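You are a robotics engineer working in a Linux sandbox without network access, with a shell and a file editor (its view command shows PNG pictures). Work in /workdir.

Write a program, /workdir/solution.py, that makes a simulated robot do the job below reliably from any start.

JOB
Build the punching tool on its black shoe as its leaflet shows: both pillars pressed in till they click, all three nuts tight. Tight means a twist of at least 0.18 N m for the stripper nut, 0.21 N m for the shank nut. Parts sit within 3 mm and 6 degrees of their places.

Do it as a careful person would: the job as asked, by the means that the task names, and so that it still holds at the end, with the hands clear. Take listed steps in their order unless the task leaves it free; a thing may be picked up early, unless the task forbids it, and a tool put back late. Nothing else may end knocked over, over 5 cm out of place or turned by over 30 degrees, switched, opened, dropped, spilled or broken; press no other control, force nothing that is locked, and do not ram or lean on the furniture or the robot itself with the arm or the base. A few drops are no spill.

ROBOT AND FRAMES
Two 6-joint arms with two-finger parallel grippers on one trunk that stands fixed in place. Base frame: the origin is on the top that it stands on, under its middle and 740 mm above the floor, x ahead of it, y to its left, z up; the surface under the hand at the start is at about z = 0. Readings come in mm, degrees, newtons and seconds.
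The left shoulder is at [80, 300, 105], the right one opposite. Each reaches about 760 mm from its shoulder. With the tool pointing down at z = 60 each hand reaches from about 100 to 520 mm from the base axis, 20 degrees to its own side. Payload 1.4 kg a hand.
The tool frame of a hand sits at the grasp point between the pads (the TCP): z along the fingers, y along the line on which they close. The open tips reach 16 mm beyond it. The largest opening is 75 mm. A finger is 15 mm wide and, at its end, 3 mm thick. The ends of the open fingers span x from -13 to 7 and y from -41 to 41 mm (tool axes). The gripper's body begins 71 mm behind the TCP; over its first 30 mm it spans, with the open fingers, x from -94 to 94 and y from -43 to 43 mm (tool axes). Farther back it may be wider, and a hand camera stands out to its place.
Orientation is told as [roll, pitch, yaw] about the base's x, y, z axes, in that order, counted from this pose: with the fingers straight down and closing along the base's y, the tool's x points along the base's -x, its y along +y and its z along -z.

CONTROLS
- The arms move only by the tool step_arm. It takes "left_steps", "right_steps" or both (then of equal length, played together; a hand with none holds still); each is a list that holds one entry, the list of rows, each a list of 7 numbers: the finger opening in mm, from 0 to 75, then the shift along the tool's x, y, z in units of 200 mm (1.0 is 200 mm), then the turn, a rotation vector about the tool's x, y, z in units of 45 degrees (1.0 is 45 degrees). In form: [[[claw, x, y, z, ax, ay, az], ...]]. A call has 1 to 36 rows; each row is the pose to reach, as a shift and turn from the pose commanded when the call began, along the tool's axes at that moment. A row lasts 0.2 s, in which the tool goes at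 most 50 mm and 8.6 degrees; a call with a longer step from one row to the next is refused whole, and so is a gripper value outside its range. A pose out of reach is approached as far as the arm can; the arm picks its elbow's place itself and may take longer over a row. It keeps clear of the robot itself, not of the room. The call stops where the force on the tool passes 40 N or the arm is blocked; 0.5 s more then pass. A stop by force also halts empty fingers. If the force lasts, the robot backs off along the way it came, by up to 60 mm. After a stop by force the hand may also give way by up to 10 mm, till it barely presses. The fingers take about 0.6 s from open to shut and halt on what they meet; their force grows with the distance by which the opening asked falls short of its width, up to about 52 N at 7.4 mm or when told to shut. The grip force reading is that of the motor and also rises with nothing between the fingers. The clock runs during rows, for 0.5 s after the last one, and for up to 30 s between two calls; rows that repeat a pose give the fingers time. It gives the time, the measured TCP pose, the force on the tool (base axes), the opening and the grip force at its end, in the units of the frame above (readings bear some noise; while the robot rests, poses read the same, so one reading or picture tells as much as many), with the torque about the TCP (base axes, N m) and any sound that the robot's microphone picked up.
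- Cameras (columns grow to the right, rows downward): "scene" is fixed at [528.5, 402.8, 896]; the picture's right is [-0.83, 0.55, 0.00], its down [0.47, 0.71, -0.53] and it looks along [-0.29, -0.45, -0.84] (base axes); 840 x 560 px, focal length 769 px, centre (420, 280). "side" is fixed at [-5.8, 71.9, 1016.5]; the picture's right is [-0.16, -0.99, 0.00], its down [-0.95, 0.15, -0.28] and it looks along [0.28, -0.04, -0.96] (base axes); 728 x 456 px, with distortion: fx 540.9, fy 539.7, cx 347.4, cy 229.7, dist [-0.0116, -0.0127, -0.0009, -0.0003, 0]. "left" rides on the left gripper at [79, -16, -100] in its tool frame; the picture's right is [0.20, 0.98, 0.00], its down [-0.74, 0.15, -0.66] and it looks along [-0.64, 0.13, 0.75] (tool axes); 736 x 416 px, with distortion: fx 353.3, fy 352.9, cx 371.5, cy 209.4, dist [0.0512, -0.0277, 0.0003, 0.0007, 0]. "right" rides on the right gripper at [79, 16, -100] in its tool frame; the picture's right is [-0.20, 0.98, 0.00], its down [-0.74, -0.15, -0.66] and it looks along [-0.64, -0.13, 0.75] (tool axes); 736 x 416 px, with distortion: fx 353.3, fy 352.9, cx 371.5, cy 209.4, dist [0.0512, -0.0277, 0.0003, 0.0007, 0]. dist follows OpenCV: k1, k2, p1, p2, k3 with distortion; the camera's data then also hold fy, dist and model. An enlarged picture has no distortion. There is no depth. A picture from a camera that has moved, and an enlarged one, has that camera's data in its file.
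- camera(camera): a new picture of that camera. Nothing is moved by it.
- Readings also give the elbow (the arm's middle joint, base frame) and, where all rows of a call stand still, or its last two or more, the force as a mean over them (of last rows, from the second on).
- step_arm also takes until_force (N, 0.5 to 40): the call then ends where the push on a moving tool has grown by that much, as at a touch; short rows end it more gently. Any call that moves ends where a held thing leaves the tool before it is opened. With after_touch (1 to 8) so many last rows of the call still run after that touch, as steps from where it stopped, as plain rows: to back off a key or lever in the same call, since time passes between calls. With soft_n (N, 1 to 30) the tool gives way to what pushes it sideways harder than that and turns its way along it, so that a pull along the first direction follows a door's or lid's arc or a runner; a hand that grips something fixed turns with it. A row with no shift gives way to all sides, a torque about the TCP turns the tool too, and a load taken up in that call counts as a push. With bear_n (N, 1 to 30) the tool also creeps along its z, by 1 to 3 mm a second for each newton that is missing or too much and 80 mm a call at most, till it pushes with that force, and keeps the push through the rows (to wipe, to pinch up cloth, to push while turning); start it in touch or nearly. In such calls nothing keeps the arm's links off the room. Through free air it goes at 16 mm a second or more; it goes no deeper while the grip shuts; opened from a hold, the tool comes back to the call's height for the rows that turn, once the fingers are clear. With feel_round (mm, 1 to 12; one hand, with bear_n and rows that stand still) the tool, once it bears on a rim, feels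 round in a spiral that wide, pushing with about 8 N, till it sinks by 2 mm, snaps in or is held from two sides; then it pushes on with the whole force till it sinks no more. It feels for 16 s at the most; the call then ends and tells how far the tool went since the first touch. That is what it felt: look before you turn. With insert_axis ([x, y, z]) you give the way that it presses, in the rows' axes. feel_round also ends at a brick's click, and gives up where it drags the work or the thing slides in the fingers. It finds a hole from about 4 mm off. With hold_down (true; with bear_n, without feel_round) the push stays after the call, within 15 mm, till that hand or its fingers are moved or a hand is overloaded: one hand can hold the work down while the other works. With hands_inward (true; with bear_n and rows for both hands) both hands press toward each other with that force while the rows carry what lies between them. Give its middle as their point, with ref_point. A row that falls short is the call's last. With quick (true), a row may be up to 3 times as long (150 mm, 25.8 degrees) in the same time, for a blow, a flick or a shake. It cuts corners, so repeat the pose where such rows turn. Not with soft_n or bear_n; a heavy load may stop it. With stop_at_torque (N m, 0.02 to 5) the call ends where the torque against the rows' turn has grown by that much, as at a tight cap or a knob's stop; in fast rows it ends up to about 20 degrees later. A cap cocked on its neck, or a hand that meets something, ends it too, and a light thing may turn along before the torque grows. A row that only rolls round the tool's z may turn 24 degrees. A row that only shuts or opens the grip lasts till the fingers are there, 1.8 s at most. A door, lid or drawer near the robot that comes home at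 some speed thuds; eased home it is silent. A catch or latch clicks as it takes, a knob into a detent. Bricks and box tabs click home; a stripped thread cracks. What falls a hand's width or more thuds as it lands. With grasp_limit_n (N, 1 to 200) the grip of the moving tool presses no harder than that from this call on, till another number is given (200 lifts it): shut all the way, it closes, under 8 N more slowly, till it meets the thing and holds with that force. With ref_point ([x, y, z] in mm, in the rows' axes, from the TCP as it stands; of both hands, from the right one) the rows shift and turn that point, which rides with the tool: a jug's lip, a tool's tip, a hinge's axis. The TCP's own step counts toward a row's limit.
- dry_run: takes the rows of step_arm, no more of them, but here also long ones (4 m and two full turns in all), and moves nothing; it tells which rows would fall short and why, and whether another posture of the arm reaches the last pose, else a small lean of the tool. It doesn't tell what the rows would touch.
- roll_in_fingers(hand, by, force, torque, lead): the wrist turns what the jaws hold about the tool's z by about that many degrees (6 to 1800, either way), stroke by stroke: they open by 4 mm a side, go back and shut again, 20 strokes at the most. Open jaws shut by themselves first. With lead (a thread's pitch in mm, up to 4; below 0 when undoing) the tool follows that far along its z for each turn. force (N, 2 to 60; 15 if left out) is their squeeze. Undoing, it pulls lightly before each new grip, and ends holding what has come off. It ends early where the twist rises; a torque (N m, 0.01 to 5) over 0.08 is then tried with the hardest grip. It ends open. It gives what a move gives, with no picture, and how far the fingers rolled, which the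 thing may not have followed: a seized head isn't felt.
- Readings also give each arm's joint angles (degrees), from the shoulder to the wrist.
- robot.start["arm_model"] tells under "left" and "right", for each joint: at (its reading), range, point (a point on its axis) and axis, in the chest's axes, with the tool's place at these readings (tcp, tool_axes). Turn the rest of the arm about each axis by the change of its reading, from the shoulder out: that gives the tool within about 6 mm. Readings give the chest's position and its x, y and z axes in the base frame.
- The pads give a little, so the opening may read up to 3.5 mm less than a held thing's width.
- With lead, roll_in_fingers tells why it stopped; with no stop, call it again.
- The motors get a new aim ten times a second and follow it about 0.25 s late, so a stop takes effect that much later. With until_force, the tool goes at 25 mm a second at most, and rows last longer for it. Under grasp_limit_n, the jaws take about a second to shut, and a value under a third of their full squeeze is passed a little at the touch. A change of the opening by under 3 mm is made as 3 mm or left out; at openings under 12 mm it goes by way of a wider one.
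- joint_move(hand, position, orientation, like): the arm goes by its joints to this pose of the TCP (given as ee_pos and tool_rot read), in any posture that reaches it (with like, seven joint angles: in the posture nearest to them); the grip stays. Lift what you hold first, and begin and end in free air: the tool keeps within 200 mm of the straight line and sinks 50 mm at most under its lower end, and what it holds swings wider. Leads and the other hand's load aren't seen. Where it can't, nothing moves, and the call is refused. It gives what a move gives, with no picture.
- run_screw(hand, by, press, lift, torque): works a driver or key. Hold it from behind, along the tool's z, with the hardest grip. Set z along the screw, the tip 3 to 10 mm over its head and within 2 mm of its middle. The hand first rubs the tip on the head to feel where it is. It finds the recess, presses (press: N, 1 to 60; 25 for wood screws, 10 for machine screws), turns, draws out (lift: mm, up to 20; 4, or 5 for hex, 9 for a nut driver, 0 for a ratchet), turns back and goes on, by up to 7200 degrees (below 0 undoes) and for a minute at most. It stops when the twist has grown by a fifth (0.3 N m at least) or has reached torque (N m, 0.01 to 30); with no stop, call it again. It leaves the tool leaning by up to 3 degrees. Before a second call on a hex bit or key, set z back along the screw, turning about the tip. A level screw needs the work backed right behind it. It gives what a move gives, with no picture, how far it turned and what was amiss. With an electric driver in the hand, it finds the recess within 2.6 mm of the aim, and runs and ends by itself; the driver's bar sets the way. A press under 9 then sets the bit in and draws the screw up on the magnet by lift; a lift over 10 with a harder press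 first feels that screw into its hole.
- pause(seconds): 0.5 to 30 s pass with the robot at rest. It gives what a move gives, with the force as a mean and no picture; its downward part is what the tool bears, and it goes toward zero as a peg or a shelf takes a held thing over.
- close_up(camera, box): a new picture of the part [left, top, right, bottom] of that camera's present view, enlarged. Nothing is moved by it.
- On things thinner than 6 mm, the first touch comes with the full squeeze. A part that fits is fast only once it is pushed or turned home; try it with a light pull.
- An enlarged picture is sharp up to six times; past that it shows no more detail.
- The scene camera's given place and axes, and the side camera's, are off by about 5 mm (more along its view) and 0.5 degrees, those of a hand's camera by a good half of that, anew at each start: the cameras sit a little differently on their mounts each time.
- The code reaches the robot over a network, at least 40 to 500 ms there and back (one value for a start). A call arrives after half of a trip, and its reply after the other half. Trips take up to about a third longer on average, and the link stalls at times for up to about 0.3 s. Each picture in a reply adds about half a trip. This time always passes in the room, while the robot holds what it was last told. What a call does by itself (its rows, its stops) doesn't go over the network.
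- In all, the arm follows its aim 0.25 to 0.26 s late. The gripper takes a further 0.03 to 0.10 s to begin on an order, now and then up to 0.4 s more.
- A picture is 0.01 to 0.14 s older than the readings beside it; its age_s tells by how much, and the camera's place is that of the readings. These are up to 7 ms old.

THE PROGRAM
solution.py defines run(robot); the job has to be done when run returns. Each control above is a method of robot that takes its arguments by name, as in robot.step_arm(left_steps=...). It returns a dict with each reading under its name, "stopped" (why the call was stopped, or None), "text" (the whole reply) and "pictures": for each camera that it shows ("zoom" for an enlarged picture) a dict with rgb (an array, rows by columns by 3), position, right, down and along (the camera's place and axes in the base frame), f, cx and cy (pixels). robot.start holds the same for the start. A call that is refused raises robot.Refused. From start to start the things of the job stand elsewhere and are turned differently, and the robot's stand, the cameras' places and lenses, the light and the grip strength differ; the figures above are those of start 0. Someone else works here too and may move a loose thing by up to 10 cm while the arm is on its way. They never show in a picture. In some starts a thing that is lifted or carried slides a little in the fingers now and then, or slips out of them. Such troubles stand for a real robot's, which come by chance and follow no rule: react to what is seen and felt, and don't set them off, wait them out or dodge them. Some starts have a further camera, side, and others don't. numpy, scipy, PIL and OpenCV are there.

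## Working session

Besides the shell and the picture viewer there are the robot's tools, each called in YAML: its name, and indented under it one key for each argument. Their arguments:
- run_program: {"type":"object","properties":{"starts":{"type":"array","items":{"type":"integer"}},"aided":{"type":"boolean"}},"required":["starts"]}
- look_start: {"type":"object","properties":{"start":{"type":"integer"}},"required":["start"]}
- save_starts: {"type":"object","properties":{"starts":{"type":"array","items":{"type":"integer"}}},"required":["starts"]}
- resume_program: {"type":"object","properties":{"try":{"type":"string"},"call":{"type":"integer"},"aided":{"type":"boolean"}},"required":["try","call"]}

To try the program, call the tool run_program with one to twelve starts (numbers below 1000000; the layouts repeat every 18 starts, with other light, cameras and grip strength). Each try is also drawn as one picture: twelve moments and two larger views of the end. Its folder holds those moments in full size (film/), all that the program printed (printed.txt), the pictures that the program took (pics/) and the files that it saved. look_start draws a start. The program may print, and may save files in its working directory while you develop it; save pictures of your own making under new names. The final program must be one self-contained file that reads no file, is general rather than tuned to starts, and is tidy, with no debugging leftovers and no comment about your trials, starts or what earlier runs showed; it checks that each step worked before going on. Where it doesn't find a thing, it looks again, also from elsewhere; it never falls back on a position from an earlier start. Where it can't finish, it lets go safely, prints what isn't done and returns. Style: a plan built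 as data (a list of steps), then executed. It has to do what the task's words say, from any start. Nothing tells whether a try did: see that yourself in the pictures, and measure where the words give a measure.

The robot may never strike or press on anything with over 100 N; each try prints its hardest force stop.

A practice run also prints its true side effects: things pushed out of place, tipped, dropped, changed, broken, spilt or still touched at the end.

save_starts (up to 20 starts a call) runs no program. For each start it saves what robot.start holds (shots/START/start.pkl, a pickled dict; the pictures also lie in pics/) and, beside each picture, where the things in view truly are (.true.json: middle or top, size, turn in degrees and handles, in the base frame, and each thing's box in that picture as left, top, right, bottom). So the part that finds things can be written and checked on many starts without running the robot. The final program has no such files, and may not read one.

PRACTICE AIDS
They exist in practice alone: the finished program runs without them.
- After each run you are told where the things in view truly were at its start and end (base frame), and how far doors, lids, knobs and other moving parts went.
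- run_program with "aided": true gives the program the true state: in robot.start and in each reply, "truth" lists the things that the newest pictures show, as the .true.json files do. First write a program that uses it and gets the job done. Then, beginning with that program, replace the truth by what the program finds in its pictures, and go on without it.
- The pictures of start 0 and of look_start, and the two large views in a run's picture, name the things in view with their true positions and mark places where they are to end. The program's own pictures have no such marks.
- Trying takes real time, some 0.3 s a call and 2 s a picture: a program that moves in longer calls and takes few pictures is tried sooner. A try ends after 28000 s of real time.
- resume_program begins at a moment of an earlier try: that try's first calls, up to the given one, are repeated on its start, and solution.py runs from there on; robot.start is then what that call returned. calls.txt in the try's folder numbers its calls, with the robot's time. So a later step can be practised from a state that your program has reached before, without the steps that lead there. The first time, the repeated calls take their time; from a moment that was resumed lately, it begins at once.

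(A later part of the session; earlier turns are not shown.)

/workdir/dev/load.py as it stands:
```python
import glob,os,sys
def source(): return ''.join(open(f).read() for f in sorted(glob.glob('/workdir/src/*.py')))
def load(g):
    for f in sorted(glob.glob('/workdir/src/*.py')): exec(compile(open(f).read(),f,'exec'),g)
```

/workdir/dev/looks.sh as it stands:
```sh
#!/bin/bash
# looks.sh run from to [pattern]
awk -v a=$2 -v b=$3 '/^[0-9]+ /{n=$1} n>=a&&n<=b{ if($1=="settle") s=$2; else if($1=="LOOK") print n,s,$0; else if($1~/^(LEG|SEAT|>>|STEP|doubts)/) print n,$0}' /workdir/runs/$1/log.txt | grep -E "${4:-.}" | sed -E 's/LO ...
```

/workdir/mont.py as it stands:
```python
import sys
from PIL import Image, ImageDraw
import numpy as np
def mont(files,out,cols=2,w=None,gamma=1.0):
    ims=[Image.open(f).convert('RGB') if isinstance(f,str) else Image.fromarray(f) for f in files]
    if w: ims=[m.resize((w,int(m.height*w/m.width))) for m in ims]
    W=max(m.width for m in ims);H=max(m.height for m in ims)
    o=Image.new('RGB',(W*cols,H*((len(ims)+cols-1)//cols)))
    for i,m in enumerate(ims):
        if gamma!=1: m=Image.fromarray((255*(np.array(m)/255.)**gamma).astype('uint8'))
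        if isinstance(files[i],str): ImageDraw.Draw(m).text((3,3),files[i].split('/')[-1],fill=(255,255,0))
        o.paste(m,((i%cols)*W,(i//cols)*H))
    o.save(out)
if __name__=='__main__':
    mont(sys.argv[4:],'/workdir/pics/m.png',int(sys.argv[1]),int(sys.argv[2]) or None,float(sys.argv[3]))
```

```bash
cd /workdir; sed -i "s/lead_in,doubts/lead_in,looks/g; s/for d in doubts/for d in looks/" dev/harness.py; grep -n "looks" dev/harness.py | cut -c1-200; dev/looks.sh 058_start123 598 671 'plate'
```

```text
84:    def check_seat(cell,arm,thing,lead_in,looks):
85:        CUR['subject']=thing;m=CUR.get('mute');CUR['mute']=True;r=c0(cell,arm,thing,lead_in,looks);CUR['mute']=m;log('   doubts',[(round(float(d[0])+.35,2),round(d[1])) for d in looks]);log('SEAT',
616 0.88 plate [296 -87 45] [-0 -2 -1] T T
616 LEG plate left tilt -135 cost 15.4 [210 -107 75] 3s
622 0.74 plate [295 -89 44] [-0 0 -0] T T
640 0.86 plate [210 -120 75] [-0 3 1] T F
640 LEG plate right tilt -22 cost 5.6 seat 0s
646 0.8 plate [209 -116 76] [1 1 -0] T F
```

resume_program:
  try: "057_start124"
  call: 155

```text
start 124: the program ran to its end; ended at 309 s after 63 calls; force stops 0; side effects: none; picture: runs/061_start124/film.png
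truly, at the start (base frame, mm): die shoe middle [340.0, -19.0, 28.0], turned 134.0 degrees; die spring middle [394.0, 294.0, 22.0], turned -177.0 degrees; die spring middle [114.0, 207.0, 22.0], turned 88.0 degrees; round die middle [276.0, 136.0, 11.0], turned 115.0 degrees; stripper bar middle [205.0, -46.0, 5.0], turned -34.0 degrees; punch plate middle [141.0, -147.0, 13.0], turned 13.0 degrees; round punch middle [350.0, 145.0, 37.0], turned -90.0 degrees; guide pillar middle [164.0, 79.0, 11.0], turned 93.0 degrees; stripper nut middle [417.0, -185.0, 7.0], turned -41.0 degrees; guide pillar middle [112.0, 123.0, 11.0], turned 21.0 degrees; stripper nut middle [306.0, -206.0, 7.0], turned 143.0 degrees; shank nut middle [-4.0, -101.0, 15.0], turned -93.0 degrees; round stone middle [334.0, 322.0, 10.0], turned -90.0 degrees; hexagon stone middle [336.0, 378.0, 9.0], turned -76.0 degrees; small round stone middle [282.0, 350.0, 9.0], turned -90.0 degrees; hexagon stone middle [228.0, 320.0, 9.0], turned -50.0 degrees
truly, at the end (base frame, mm): die shoe middle [340.0, -19.0, 28.0], turned 134.0 degrees; die spring middle [394.0, 294.0, 22.0], turned -177.0 degrees; die spring middle [114.0, 207.0, 22.0], turned 88.0 degrees; round die middle [339.0, -20.0, 21.0], turned 166.0 degrees; stripper bar middle [205.0, -46.0, 5.0], turned -34.0 degrees; punch plate middle [141.0, -147.0, 13.0], turned 13.0 degrees; round punch middle [350.0, 145.0, 37.0], turned -90.0 degrees; guide pillar middle [164.0, 79.0, 11.0], turned 93.0 degrees; stripper nut middle [417.0, -185.0, 7.0], turned -41.0 degrees; guide pillar middle [112.0, 123.0, 11.0], turned 21.0 degrees; stripper nut middle [306.0, -206.0, 7.0], turned 143.0 degrees; shank nut middle [-4.0, -101.0, 15.0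], turned -93.0 degrees; square stone middle [230.0, 380.0, 9.0], turned -70.0 degrees; hexagon stone middle [228.0, 320.0, 9.0], turned -50.0 degrees; small round stone middle [282.0, 350.0, 9.0], turned -90.0 degrees; hexagon stone middle [336.0, 378.0, 9.0], turned -76.0 degrees
DONE t 308.8 real 81
```

resume_program:
  try: "057_start133"
  call: 670

```text
start 133: the program ran to its end; ended at 1341 s after 73 calls; force stops 0; side effects: none; picture: runs/062_start133/film.png
truly, at the start (base frame, mm): die shoe middle [179.0, 35.0, 28.0], turned -5.0 degrees; die spring middle [332.0, 62.0, 22.0], turned -141.0 degrees; die spring middle [277.0, 264.0, 22.0], turned -126.0 degrees; round die middle [293.0, -22.0, 11.0], turned -81.0 degrees; stripper bar middle [323.0, -381.0, 5.0], turned 121.0 degrees; punch plate middle [309.0, -208.0, 13.0], turned 100.0 degrees; round punch middle [400.0, 145.0, 37.0], turned -90.0 degrees; guide pillar middle [436.0, 153.0, 11.0], turned -92.0 degrees; stripper nut middle [417.0, -103.0, 7.0], turned -108.0 degrees; guide pillar middle [336.0, 249.0, 11.0], turned 8.0 degrees; stripper nut middle [135.0, -197.0, 7.0], turned -138.0 degrees; shank nut middle [89.0, -134.0, 15.0], turned 129.0 degrees; round stone middle [384.0, 322.0, 10.0], turned -90.0 degrees; hexagon stone middle [386.0, 378.0, 9.0], turned -76.0 degrees; small round stone middle [332.0, 350.0, 9.0], turned -90.0 degrees; hexagon stone middle [278.0, 320.0, 9.0], turned -50.0 degrees
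truly, at the end (base frame, mm): die shoe middle [179.0, 35.0, 28.0], turned -5.0 degrees; die spring middle [124.0, 41.0, 46.0], turned -172.0 degrees; die spring middle [234.0, 30.0, 46.0], turned 35.0 degrees; round die middle [179.0, 35.0, 21.0], turned 140.0 degrees; stripper bar middle [179.0, 35.0, 39.0], turned 175.0 degrees; punch plate middle [309.0, -208.0, 13.0], turned 100.0 degrees; round punch middle [400.0, 145.0, 37.0], turned -90.0 degrees; guide pillar middle [124.0, 40.0, 55.0], turned -82.0 degrees; stripper nut middle [176.0, 6.0, 51.0], turned -129.0 degrees; guide pillar middle [234.0, 31.0, 55.0], turned -176.0 degrees; stripper nut middle [181.0, 65.0, 51.0], turned -148.0 degrees; shank nut middle [89.0, -134.0, 15.0], turned 129.0 degrees; hexagon stone middle [278.0, 320.0, 9.0], turned -50.0 degrees; square stone middle [280.0, 380.0, 9.0], turned -70.0 degrees; small round stone middle [332.0, 350.0, 9.0], turned -90.0 degrees; round stone middle [384.0, 322.0, 10.0], turned -90.0 degrees
DONE t 1340.1 real 108
```

```bash
cd /workdir; dev/looks.sh 062_start133 670 760; ls runs/062_start133/snaps | head -5
```

```text
689 0.88 spring [290 150 22] [-0 -1 -0] T F
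692 LEG spring left tilt 22 cost 3.7 seat 1s
696 0.04 spring [289 148 21] [0 0 0] F F
699 0.02 spring [289 148 21] [0 0 0] F F
702 0.03 spring [289 148 21] [0 0 0] F F
714 0.74 spring [227 155 22] [0 0 -0] T F
714 LEG spring right tilt 22 cost 5.5 seat 0s
720 0.91 spring [227 155 21] [-0 -3 -0] T F
743 doubts [(0.68, 0)]
743 SEAT spring T T
743 >> DONE t 1340.1 real 108
0680_bring_over.pkl
0689_look_at.pkl
0696_look_at.pkl
0699_look_at.pkl
0702_look_at.pkl
```

```bash
cd /workdir && ls && cat solution.py && cat dev/stub.py && wc src/*.py && ls runs | tail -20
```

```text
__pycache__
dev
keep
mont.py
pics
runs
shots
solution.py
src
start0
import sys;sys.path.insert(0,'/workdir/dev')
from harness import *
def run(robot):
    s=start_number();n,last={123:(598,15),124:(155,3),133:(670,14),144:(705,17)}[s]
    drive(robot,ck='057_start%d/ck/%04d_trouble.pkl'%(s,n),last=last)
import sys;sys.path.insert(0,'/workdir/dev')
from harness import *
def run(robot): drive(robot)
   154    774   5624 src/a_geom.py
   111    751   5735 src/b_shape.py
   150    988   7507 src/c_parts.py
   238   1602  12671 src/d_view.py
   239   1419  12117 src/e_arm.py
    97    639   4828 src/f_room.py
   465   3330  26682 src/g_cell.py
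   275   1562  13323 src/gs_survey.py
    77    655   4492 src/h_grasp.py
    91    635   4864 src/i_route.py
   344   1838  16015 src/j_skills.py
   149    710   6088 src/k_plan.py
  2390  14903 119946 total
056_start121
056_start122
056_start123
056_start124
056_start125
056_start128
056_start133
057_start121
057_start122
057_start123
057_start124
057_start125
057_start128
057_start133
057_start144
058_start123
059_start124
060_start133
061_start124
062_start133
```

```bash
cd /workdir && cat src/j_skills.py
```

```text
# ---------------------------------------------------------------- taking parts and setting them down

def best_tool(cell, arm, grasp, thing, pose, rise, carried, inertia=.5):
    """The tool pose and opening for a grasp of a thing at this pose; inertia favours the arm's present posture."""
    options = Options(arm, [grasp], pose, cell.all_but(thing), rise, carried)
    best = np.argmin(options.cost[0] + inertia * options.detour[0])
    if not np.isfinite(options.cost[0, best]):
        raise NoWay(f'the {arm.name} hand has no room to hold the {thing.kind.name}')
    return options.tools[0, best], options.opening[0, best]


def check_hold(arm, view):
    """Measures how the part lies in the fingers: as it was gripped, or else where it has slid or swung to."""
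    thing, hold = arm.held, arm.gripped
    middle = hold[:3, :3] @ thing.kind.middle + hold[:3, 3]

    def fitted(swung, *options):
        sighting = Sighting(view, thing.kind.shape, (), lambda x: inv(arm.mount) @ about(middle, x) @ hold)
        x, _ = fit([sighting], [0, 0, 0, 0, swung, 0], *options)
        return sighting.support - .15 * abs(x[4]), about(middle, x) @ hold

    support, hold_now = fitted(0, [4, 2, 4, .008, .015, .015], 4)
    slid = [fitted(swung, [8, 1, 8, .008, .15, .015], 16, WIDE) for swung in np.linspace(-.3, .3, 7) if support < .78]
    if any(other > support + (.15 if thing.kind.round else .1) for other, _ in slid):
        support, hold_now = max(slid, key=lambda pair: pair[0])
        arm.gripped, arm.grasp = hold_now, copy.copy(arm.grasp)
        arm.grasp.hand = inv(hold_now)
    if support < .4:
        raise Trouble(f'the {thing.kind.name} is not seen in the fingers')
    arm.hold, thing.pose = hold_now, arm.tool @ hold_now


def reach_for(cell, arm, thing, grasp):
    """Brings the open fingers round a part and gives the tool's pose, or None if the part was not quite there."""
    cell.park(cell.other(arm))
    tool, opening = best_tool(cell, arm, grasp, thing, levelled(thing), APPROACH, False)
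    cell.travel(arm, joints_for(arm.base, backed_off(tool, APPROACH)), opening)
    expected = thing.middle
    if not cell.look_at(arm, thing, 12):
        if not inspect(cell, thing):
            cell.lose(thing)
        return None
    if norm(thing.middle - expected) > 8:
        return None
    cell.look_round(arm, thing, carry(tool, hand_balls(arm.name, round(opening))[:, :3]))
    tool, opening = best_tool(cell, arm, grasp, thing, levelled(thing), APPROACH, False, inertia=20)
    tool = thing.pose @ inv(levelled(thing)) @ tool
    way = joints_for(arm.base, np.array([backed_off(tool, rise) for rise in (42, 30, 20, 10, 0)]))
    if not abs(way[0] - arm.joints).max() < 12 * DEG or np.isnan(way).any():
        return None
    arm.follow(way, 10, opening)
    return tool


def take(cell, arm, thing, grasp):
    """Picks a part up. Tells False, with the hand empty, if the grasp has to be planned anew."""
    try:
        tool = reach_for(cell, arm, thing, grasp)
    except NoWay:
        return False
    if tool is None:
        return False
    arm.heard = cell.other(arm).heard = ''
    arm.grip(0, grasp_limit_n=200)
    if abs(arm.width + .6 - grasp.width) > 2.2:
        raise Trouble(f'the fingers missed the {thing.kind.name}')
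    thing.pose, propped = tool @ inv(grasp.hand), thing.propped
    arm.held, arm.grasp, thing.propped, thing.trust = thing, grasp, False, 0.
    arm.hold = arm.gripped = inv(arm.tool) @ thing.pose
    try:
        arm.draw_off(shift(z=APPROACH - 8) @ arm.tool, 15)
        check_hold(arm, cell.snap(arm, thing.corners, 8))
    except Trouble:
        if not arm.has_lost_hold:  # what it holds is stuck, or is not as expected, so it is put back
            arm.draw_off(shift(z=1) @ tool, 10)
            thing.propped = propped
            let_go(arm, APPROACH)
        raise
    return True


def lined_up(arm, tool, target):
    """The tool pose near this one that brings the held part onto the target's axis."""
    part = tool @ arm.hold
    if arm.held.kind.round:
        target = pose_of((swing(part[:3, 2], target[:3, 2]) @ part)[:3, :3], target[:3, 3])
    elif target[:3, 0] @ part[:3, 0] < 0:
        target = target @ turn('z', np.pi)
    return target @ inv(arm.hold)


def sink(arm, force, way, **options):
    """Lets the hand go straight down by up to way mm, pressing with this force."""
    down = (arm.tool[:3, :3].T @ -UP).tolist()
    return arm.play(np.tile(arm.aim, (int(np.clip(5 + way / 2.4, 5, 36)), 1)),
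                    bear_n=force, insert_axis=down, **options)


def let_go(arm, rise):
    arm.held = None
    arm.reset_aim()
    arm.grip(min(arm.width + 10, 75))
    arm.draw_off(backed_off(arm.tool, rise), 10)


@replanning
def bring_over(cell, arm, rests):
    """Carries the held part to just above the easiest of these resting poses, and gives that one.

    A part that has slid in the fingers may have to be let go a little higher.
    """
    thing = arm.held
    for rise in (0, 5, 12, 20):
        poses = shift(z=rise) @ np.array(rests)
        costs = [Options(arm, [arm.grasp], pose, cell.all_but(thing), 30, True).best[0] for pose in poses]
        if np.isfinite(costs).any():
            break
    rest = poses[np.argmin(costs)]
    tool = lined_up(arm, best_tool(cell, arm, arm.grasp, thing, rest, 30, True)[0], rest)
    cell.travel(arm, joints_for(arm.base, shift(z=30) @ tool))
    with contextlib.suppress(Trouble):
        check_hold(arm, cell.snap(arm, thing.corners, 8))
    arm.vet(arm.aims_for(arm.line_to(lined_up(arm, tool, rest)), 10))
    arm.slide(shift(z=5) @ lined_up(arm, tool, rest), 10)
    return shift(z=-rise) @ rest


def set_down(cell, arm, rests):
    """Lays or stands the held part on the table."""
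    thing, rest = arm.held, bring_over(cell, arm, rests)
    sink(arm, 3, thing.middle[2] - Thing(thing.kind, rest).middle[2])
    thing.pose = rest
    let_go(arm, APPROACH)
    if not cell.look_at(arm, thing, 12) and not inspect(cell, thing):
        cell.lose(thing)


def circle(arm, tool, radius):
    """Lets the held part bear lightly on what stops it, and moves it in a spiral round this pose, out and back.

    The arm trails most as it reaches out and draws in, so the spiral is stretched that way.
    """
    phase, out = np.linspace(0, np.pi, 60)[:, None], unit(tool[:2, 3] - arm.base[:2, 3])
    spiral = radius * np.sin(phase) * (1.8 * np.cos(10 * phase) * out + np.sin(10 * phase) * [-out[1], out[0]])
    arm.reset_aim()
    arm.play(arm.aims_for(joints_for(arm.base, shift(*spiral.T) @ tool), .92 * radius, bearing=2.5)[:36])


class Insertion:
    """A held part on its way down to a seat on the shoe, which it begins to enter lead_in mm higher."""

    def __init__(self, cell, arm, seat, lead_in):
        self.cell, self.arm, self.thing, self.seat, self.lead_in = cell, arm, arm.held, seat, lead_in
        self.tool = best_tool(cell, arm, arm.grasp, self.thing, cell.shoe.pose @ seat, lead_in + HOVER, True)[0]
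        self.aside = np.eye(4)

    def over(self, rise):
        """The tool's pose with the part this high over its seat."""
        return lined_up(self.arm, self.tool, self.cell.shoe.pose @ self.aside @ shift(z=rise) @ self.seat)

    @property
    def height(self):
        return (inv(self.cell.shoe.pose @ self.seat) @ self.thing.pose)[2, 3]

    @property
    def miss(self):
        step = step_of(inv(self.over(self.height) @ self.arm.hold) @ self.thing.pose)
        return norm(step[:2]) + abs(step[5]) * self.thing.kind.size[0] / 3 * (not self.thing.kind.round)

    def look(self, measure_shoe):
        """Measures the part and the shoe in one picture."""
        view = self.cell.snap(self.arm, np.vstack([self.cell.shoe.corners, self.thing.corners]), 6)
        check_hold(self.arm, view)
        measure_shoe(view)

    def line_up(self):
        """Brings the part to just above its way in, by two looks. A part that hides the shoe is first held aside."""
        cell, arm, hides = self.cell, self.arm, self.thing.kind.size[0] >= SHOE.size[0]
        if hides:
            arm.draw_off(self.over(self.lead_in + HOVER) @ shift(y=-3 * CAMERA_Y[arm.name]), 12)
        self.look(cell.find_shoe)
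        arm.slide(self.over(self.lead_in + HOVER - 6), 8 if hides else 5)
        self.look(cell.follow_shoe if hides else cell.find_shoe)
        arm.slide(self.over(self.lead_in + 3), 5)
        for _ in range(3):
            if self.miss > 1:
                rises = self.lead_in + np.array([7, 5, 3])
                arm.follow(joints_for(arm.base, np.array([self.over(rise) for rise in rises])), 3)

    def feel_in(self):
        """Lowers the part, and circles it wherever it sticks. Tells whether it has reached its seat."""
        arm, drop = self.arm, self.thing.kind.drop
        arm.play(arm.aims_for(arm.line_to(self.over(self.lead_in - 5)), 2))
        for radius, force in ((0, 4), (2.8, 4), (3.8, 6), (4.8, 8)):
            if radius:
                circle(arm, self.over(self.height - 1), radius)
            if self.miss > 6.5:
                return False
            if drop <= self.height < self.lead_in - 3.5:
                sink(arm, force, self.height)
            if self.height < drop:
                return True
        return self.height < min(self.lead_in - 7, self.lead_in / 2.5, 14)

    def lift(self):
        self.arm.reset_aim()
        self.arm.draw_off(shift(z=self.lead_in + HOVER - self.height) @ self.arm.tool, 8)


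@replanning
def insert(cell, arm, seat, lead_in):
    """Sets the held part on its seat; where it does not go in, it is tried again a little aside."""
    insertion, thing = Insertion(cell, arm, seat, lead_in), arm.held
    cell.travel(arm, joints_for(arm.base, insertion.over(lead_in + HOVER)))
    arm.vet(arm.aims_for(arm.line_to(insertion.over(-2)), 10))
    for aside in ((0, 0), (1.5, 0), (-.8, 1.3), (-.8, -1.3)):
        insertion.aside = shift(*aside)
        insertion.line_up()
        if insertion.feel_in():
            thing.seat, thing.pose = seat, cell.shoe.pose @ seat
            return let_go(arm, APPROACH)
        insertion.lift()
    raise Trouble(f'the {thing.kind.name} does not go onto its seat')


# ---------------------------------------------------------------- pressing and screwing

@replanning
def press_home(cell, pillar):
    """Presses on a pillar's top with the shut fingers till it clicks."""
    stances = [Grasp(PILLAR, PILLAR.size[2], 0, 0, tilt * DEG) for tilt in (0, -12, 12)]
    for stance in stances:
        stance.hand = stance.hand @ shift(x=4 * np.sign(stance.tilt))
    arm, stance = min(itertools.product(cell.arms, stances), key=lambda pair: 12 * abs(pair[1].tilt) + Options(
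        pair[0], pair[1:], pillar.pose, cell.all_but(pillar), HOVER, True).best[0])
    cell.park(cell.other(arm))
    touch = inv(cell.shoe.pose) @ best_tool(cell, arm, stance, pillar, pillar.pose, HOVER, True)[0]
    cell.travel(arm, joints_for(arm.base, shift(z=HOVER) @ cell.shoe.pose @ touch), 0)
    cell.find_shoe(cell.snap(arm, np.vstack([cell.shoe.corners, pillar.corners]), 6))
    home = joints_for(arm.base, shift(z=-2) @ cell.shoe.pose @ touch)
    pushes = np.array([arm.aims_for([home], 40, bearing=force)[-1] for force in range(0, 41, 4)])
    arm.vet(pushes)
    arm.slide(shift(z=3) @ cell.shoe.pose @ touch, 6)
    for reached, push in enumerate(pushes):
        reply = arm.play([push, push])
        if cell.clicked or reply['stopped'] or arm.force[2] > 34:
            break
    if not reply['stopped']:
        arm.play(pushes[reached::-1])
    arm.reset_aim()
    arm.draw_off(shift(z=HOVER) @ cell.shoe.pose @ touch, 10)
    if not cell.clicked:
        raise Trouble('the pillar does not click')


def widest_sweep(cell, nut, opening):
    """The arm and the lean of its hand that turn the nut farthest in one stroke, and the spins, clockwise."""
    spins, ways = np.arange(360, -360, -5) * DEG, []
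    for arm, tilt in itertools.product(cell.arms, np.array([0, -10, 10, -20, 20]) * DEG):
        hand = Grasp(nut.kind, nut.kind.knurl + 5, 0, 5, tilt).hand
        tools = nut.pose @ turn('z', spins) @ hand
        q = joints_for(arm.base, np.array([shift(z=-8) @ tools, shift(z=4) @ tools, shift(z=HOVER) @ tools]))
        free = (arm.spare(q) > [[2 * DEG], [2 * DEG], [0]]).all(0)
        if free.any():
            centres, radii = body_balls(arm, q[1, free], opening)
            free[free] = gaps(centres, radii, cell.all_but(nut)).min(1) > 2
        runs = np.split(np.arange(len(spins)), np.flatnonzero(np.diff(free)) + 1)
        ways += [(np.ptp(spins[run]) - 3 * abs(tilt), arm, hand, spins[run])
                 for run in runs if free[run[0]] and len(run) > 12]
    if not ways:
        raise NoWay(f'no hand can turn the {nut.kind.name}')
    return max(ways, key=lambda way: way[0])[1:]


class Screwing:
    """A hand that turns a nut about the nut's own axis, stroke by stroke."""

    def __init__(self, cell, nut, seat, pitch):
        self.cell, self.nut, self.seat, self.pitch = cell, nut, seat, pitch
        self.wide = nut.kind.size[0] + 16
        self.arm, self.hand, self.spins = widest_sweep(cell, nut, self.wide)

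    def tools(self, spins, drop=0.):
        return (self.cell.shoe.pose @ self.nut.seat @ shift(z=-np.linspace(0, drop, len(spins)))
                @ turn('z', spins) @ self.hand)

    def go_in(self):
        cell, arm = self.cell, self.arm
        cell.park(cell.other(arm))
        cell.travel(arm, joints_for(arm.base, shift(z=HOVER) @ self.tools(self.spins)[0]), self.wide)
        cell.find_shoe(cell.snap(arm, np.vstack([cell.shoe.corners, self.nut.corners]), 6))
        sweep = self.tools(self.spins)
        arm.vet(arm.aims_for(joints_for(arm.base, np.vstack([sweep, shift(z=-7) @ sweep[::-1]])), 20))
        arm.slide(sweep[0], 8)

    def shut(self, force):
        self.arm.grip(0, grasp_limit_n=force)
        if abs(self.arm.width + 2 - self.nut.kind.size[0]) > 3.5:
            raise Trouble(f'the fingers missed the {self.nut.kind.name}')

    def go_back(self):
        arm = self.arm
        arm.grip(self.wide)
        path = joints_for(arm.base, self.tools(self.spins))
        arm.play(arm.aims_for(path[np.argmin(abs(path - arm.joints).max(1))::-1], 20, 22 * DEG), quick=True)

    def run(self):
        """One quick stroke with a light grip. Tells whether the nut held against it."""
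        arm, nut = self.arm, self.nut
        self.shut(25)
        drop = min(self.pitch * np.ptp(self.spins) / (2 * np.pi), nut.seat[2, 3] - self.seat[2, 3])
        aims = arm.aims_for(joints_for(arm.base, self.tools(self.spins, drop)), 40, 16 * DEG)
        held = 'torque' in (arm.play(aims, stop_at_torque=.15, quick=True)['stopped'] or '')
        nut.seat = shift(z=-drop * (not held)) @ nut.seat
        self.go_back()
        return held

    def wring(self, torque):
        """Turns in small steps with the full grip. Tells whether the twist passed the torque by a margin."""
        arm, twists = self.arm, [0.]
        self.shut(200)
        for tool in self.tools(self.spins[0] - np.arange(1, 20) * 3 * DEG):
            aim = arm.aims_for([joints_for(arm.base, tool)], 40)[-1]
            twists.append(arm.play([aim, aim])[arm.name + '_ft_torque'][2])
            if min(twists[-2:]) > torque + .14:
                break
        self.go_back()
        return np.minimum(twists[1:], twists[:-1]).max() > torque + .09


@replanning
def screw_down(cell, nut, seat, pitch, torque):
    """Runs a nut down its thread to this seat and tightens it by the torque."""
    hand = Screwing(cell, nut, seat, pitch)
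    hand.go_in()
    turns = (nut.seat[2, 3] - seat[2, 3]) / pitch + 3
    tight = any(hand.run() and hand.wring(torque) for _ in range(int(turns * 2 * np.pi / np.ptp(hand.spins)) + 1))
    if tight:
        nut.seat, nut.pose, nut.fast = seat, cell.shoe.pose @ seat, True
    hand.arm.draw_off(shift(z=HOVER + 5) @ hand.arm.tool, 10)
    if not tight:
        raise Trouble(f'the {nut.kind.name} does not get tight')
```

```bash
cd /workdir && cat src/k_plan.py; cat dev/build.py
```

```text
# ---------------------------------------------------------------- the steps of the job

def confirm(cell, thing, lead_in, arm=None):
    """Looks whether a part sits on its seat, first with this arm as it stands. If not, it is loose or missing."""
    look = functools.partial(cell.check_seat, thing=thing, lead_in=lead_in, looks=[])
    if not (arm and look(arm)) and not inspect(cell, thing, look, tries=3):
        cell.lose(thing)


def look_on_seats(cell, kind, lead_in):
    """A part that went missing over a seat may have fallen right onto it."""
    for seat in cell.seats:
        thing = Thing(kind, cell.shoe.pose @ seat)
        if kind in missing(cell) and norm((thing.middle - cell.last_seen)[:2]) < 35:
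            thing.seat = seat
            cell.things.append(thing)
            try:
                confirm(cell, thing, lead_in)
            except Trouble:
                cell.lose(thing)
                raise


def mount(cell, kind, count, seats, lead_in):
    """Brings parts of this kind to the seats till count of them sit there; they begin to enter lead_in mm higher."""
    for thing in cell.fitted(kind) if len(cell.fitted(kind)) == count else ():
        confirm(cell, thing, lead_in)
    for _ in range(15):
        cell.seats = [seat for seat in seats
                      if not any(np.allclose(seat[:2, 3], thing.seat[:2, 3]) for thing in cell.fitted(kind))]
        look_on_seats(cell, kind, lead_in)
        if len(cell.fitted(kind)) == count:
            return cell.tried.clear()
        find_parts(cell)
        parts = [thing for thing in cell.loose() if thing.kind is kind]
        leg = next_leg(cell, [part for part in parts if part.propped] or parts, lead_in)
        cell.tried.append((leg.arm, leg.grasp.tilt))
        if not take(cell, leg.arm, leg.thing, leg.grasp):
            continue
        if leg.end.seat is None:
            set_down(cell, leg.arm, [leg.end.pose])
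        else:
            insert(cell, leg.arm, leg.end.seat, lead_in)
            confirm(cell, leg.thing, lead_in, leg.arm)
    raise Trouble(f'the {kind.name} does not get to its seat')


def tighten(cell, kind, height, pitch, torque):
    for nut in cell.fitted(kind):
        if not nut.fast:
            screw_down(cell, nut, shift(*nut.seat[:2, 3], height), pitch, torque)


def click_in(cell, height):
    for pillar in cell.fitted(PILLAR):
        if not pillar.fast and not cell.clicked:
            press_home(cell, pillar)
        pillar.seat, pillar.fast = shift(*pillar.seat[:2, 3], height), True
        pillar.pose = cell.shoe.pose @ pillar.seat


def clear_hands(cell):
    for arm in cell.arms:
        cell.park(arm)


def recover(cell):
    """Gets both hands free and empty after a step has gone wrong."""
    for arm in cell.arms:
        arm.reset_aim()
        if arm.has_lost_hold:
            cell.lose(arm.held)
            arm.held = None
        if not arm.held and 3 < arm.width < 65 and arm.opening < 3:
            arm.grip(arm.width + 10)
        cell.retreat(arm)
        if arm.held:
            set_down(cell, arm, free_rests(cell, arm.held, arm.grasp.tilt))
    clear_hands(cell)
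    if cell.shoe_in_doubt:
        find_shoe_again(cell)


def give_up(cell):
    """Ends with empty hands; a part for which no place is found is lowered onto what is below it."""
        recover(cell)
    for arm in cell.arms:
        if arm.held:
                for _ in range(1 + int(arm.held.middle[2] / 70)):
                    sink(arm, 3, 70)
                let_go(arm, APPROACH)


Step = collections.namedtuple('Step', 'what action arguments', defaults=[()])
STUDS = [shift(0, sign * STUD_Y, 50) for sign in (-1, 1)]
BORES = [shift(sign * BORE_X, 0, 6) for sign in (-1, 1)]
COLLARS = [shift(sign * BORE_X, 0, 24) for sign in (-1, 1)]

PLAN = [
    Step('find the shoe', get_bearings),
    Step('find the parts', find_parts),
    Step('set the die into the shoe', mount, (DIE, 1, [shift(z=10)], 10)),
    Step('lay the stripper bar on the studs', mount, (BAR, 1, [shift(z=34) @ turn('z', np.pi / 2)], 21)),
    Step('put on the first stripper nut', mount, (NUT, 1, STUDS, 5)),
    Step('tighten the first stripper nut', tighten, (NUT, 44, 1., .18)),
    Step('put on the second stripper nut', mount, (NUT, 2, STUDS, 5)),
    Step('tighten the second stripper nut', tighten, (NUT, 44, 1., .18)),
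    Step('stand the first pillar in its bore', mount, (PILLAR, 1, BORES, 14)),
    Step('press the first pillar till it clicks', click_in, (5,)),
    Step('stand the second pillar in its bore', mount, (PILLAR, 2, BORES, 14)),
    Step('press the second pillar till it clicks', click_in, (5,)),
    Step('slip the first spring over its pillar', mount, (SPRING, 1, COLLARS, 80)),
    Step('slip the second spring over its pillar', mount, (SPRING, 2, COLLARS, 80)),
    Step('slide the punch plate onto the pillars', mount, (PLATE, 1, [shift(z=68)], 36)),
    Step('drop the punch through the plate', mount, (PUNCH, 1, [shift(z=39)], 55)),
    Step('put on the shank nut', mount, (SHANK, 1, [shift(z=91)], 13)),
    Step('tighten the shank nut', tighten, (SHANK, 85, 1.5, .21)),
    Step('take the hands clear', clear_hands),
]
ATTEMPTS = 8


def carry_out(cell, step):
    """Tries a step, and again after putting right what went wrong. Tells whether it got done."""
    for attempt in range(ATTEMPTS):
        try:
            if attempt:
                recover(cell)
            if attempt == 2:
                check_parts(cell)
            step.action(cell, *step.arguments)
            return True
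        except Exception as trouble:  # whatever it was, the hands must be freed before the program ends
            print(f'{step.what}: {trouble}')
    return False


def run(robot):
    cell = Cell(robot)
    for done, step in enumerate(PLAN):
        if not carry_out(cell, step):
            give_up(cell)
            print('Not done:', '; '.join(step.what for step in PLAN[done:]))
            return
    print('The punching tool is built.')
import sys,ast,re,builtins;sys.path.insert(0,'/workdir/dev')
from load import source
s=source();open('/workdir/solution.py','w').write(s)
t=ast.parse(s)
names=[n.id for n in ast.walk(t) if isinstance(n,ast.Name) and isinstance(n.ctx,ast.Load)]+[n.attr for n in ast.walk(t) if isinstance(n,ast.Attribute) and isinstance(n.ctx,ast.Load)]
defs=[n.name for n in ast.walk(t) if isinstance(n,(ast.FunctionDef,ast.ClassDef))]+[n.id for n in ast.walk(t) if isinstance(n,ast.Name) and isinstance(n.ctx,ast.Store)]+[n.attr for n in ast.walk(t) if isinstance(n,ast.Attribute) and isinstance(n.ctx,ast.Store)]+[a.arg for a in ast.walk(t) if isinstance(a,ast.arg)]+[(a.asname or a.name) for a in ast.walk(t) if isinstance(a,ast.alias)]
print('unused',sorted(set(defs)-set(names)))
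loads={n.id for n in ast.walk(t) if isinstance(n,ast.Name) and isinstance(n.ctx,ast.Load)}
print('undefined',sorted(loads-set(defs)-set(dir(builtins))))
print('long',[i+1 for i,l in enumerate(s.split('\n')) if len(l)>120],'blank3','\n\n\n\n' in s,'lines',s.count('\n'),'bytes',len(s))
```

```bash
cd /workdir && dev/py /workdir/dev/build.py && cp solution.py keep/v063.py && cp -r src keep/src063 && cat dev/last.sh dev/span.sh
```

```text
unused ['_']
undefined ['trouble']
long [] blank3 False lines 2390 bytes 119946
#!/bin/bash
# last.sh run k : k-th last picture of each start
f=(); for d in /workdir/runs/$1_start*; do p=$(ls $d/pics/*.png $d/pics/*.jpg 2>/dev/null | sort -V | tail -$2 | head -1); n=/tmp/${d##*start}.${p##*.}; cp $p $n; f+=($n); done
/workdir/dev/py /workdir/mont.py ${3:-4} ${4:-460} .7 "${f[@]}"
#!/bin/bash
# span.sh run from to cols width [every]
f=(); i=0; for p in $(ls /workdir/runs/$1/pics/*.png | sort -V); do n=$(basename $p); n=$((10#${n%%_*})); if [ $n -ge $2 -a $n -le $3 ]; then [ $((i % ${6:-1})) = 0 ] && f+=($p); i=$((i+1)); fi; done
echo ${#f[@]}; /workdir/dev/py /workdir/mont.py ${4:-5} ${5:-360} .7 "${f[@]}"
```

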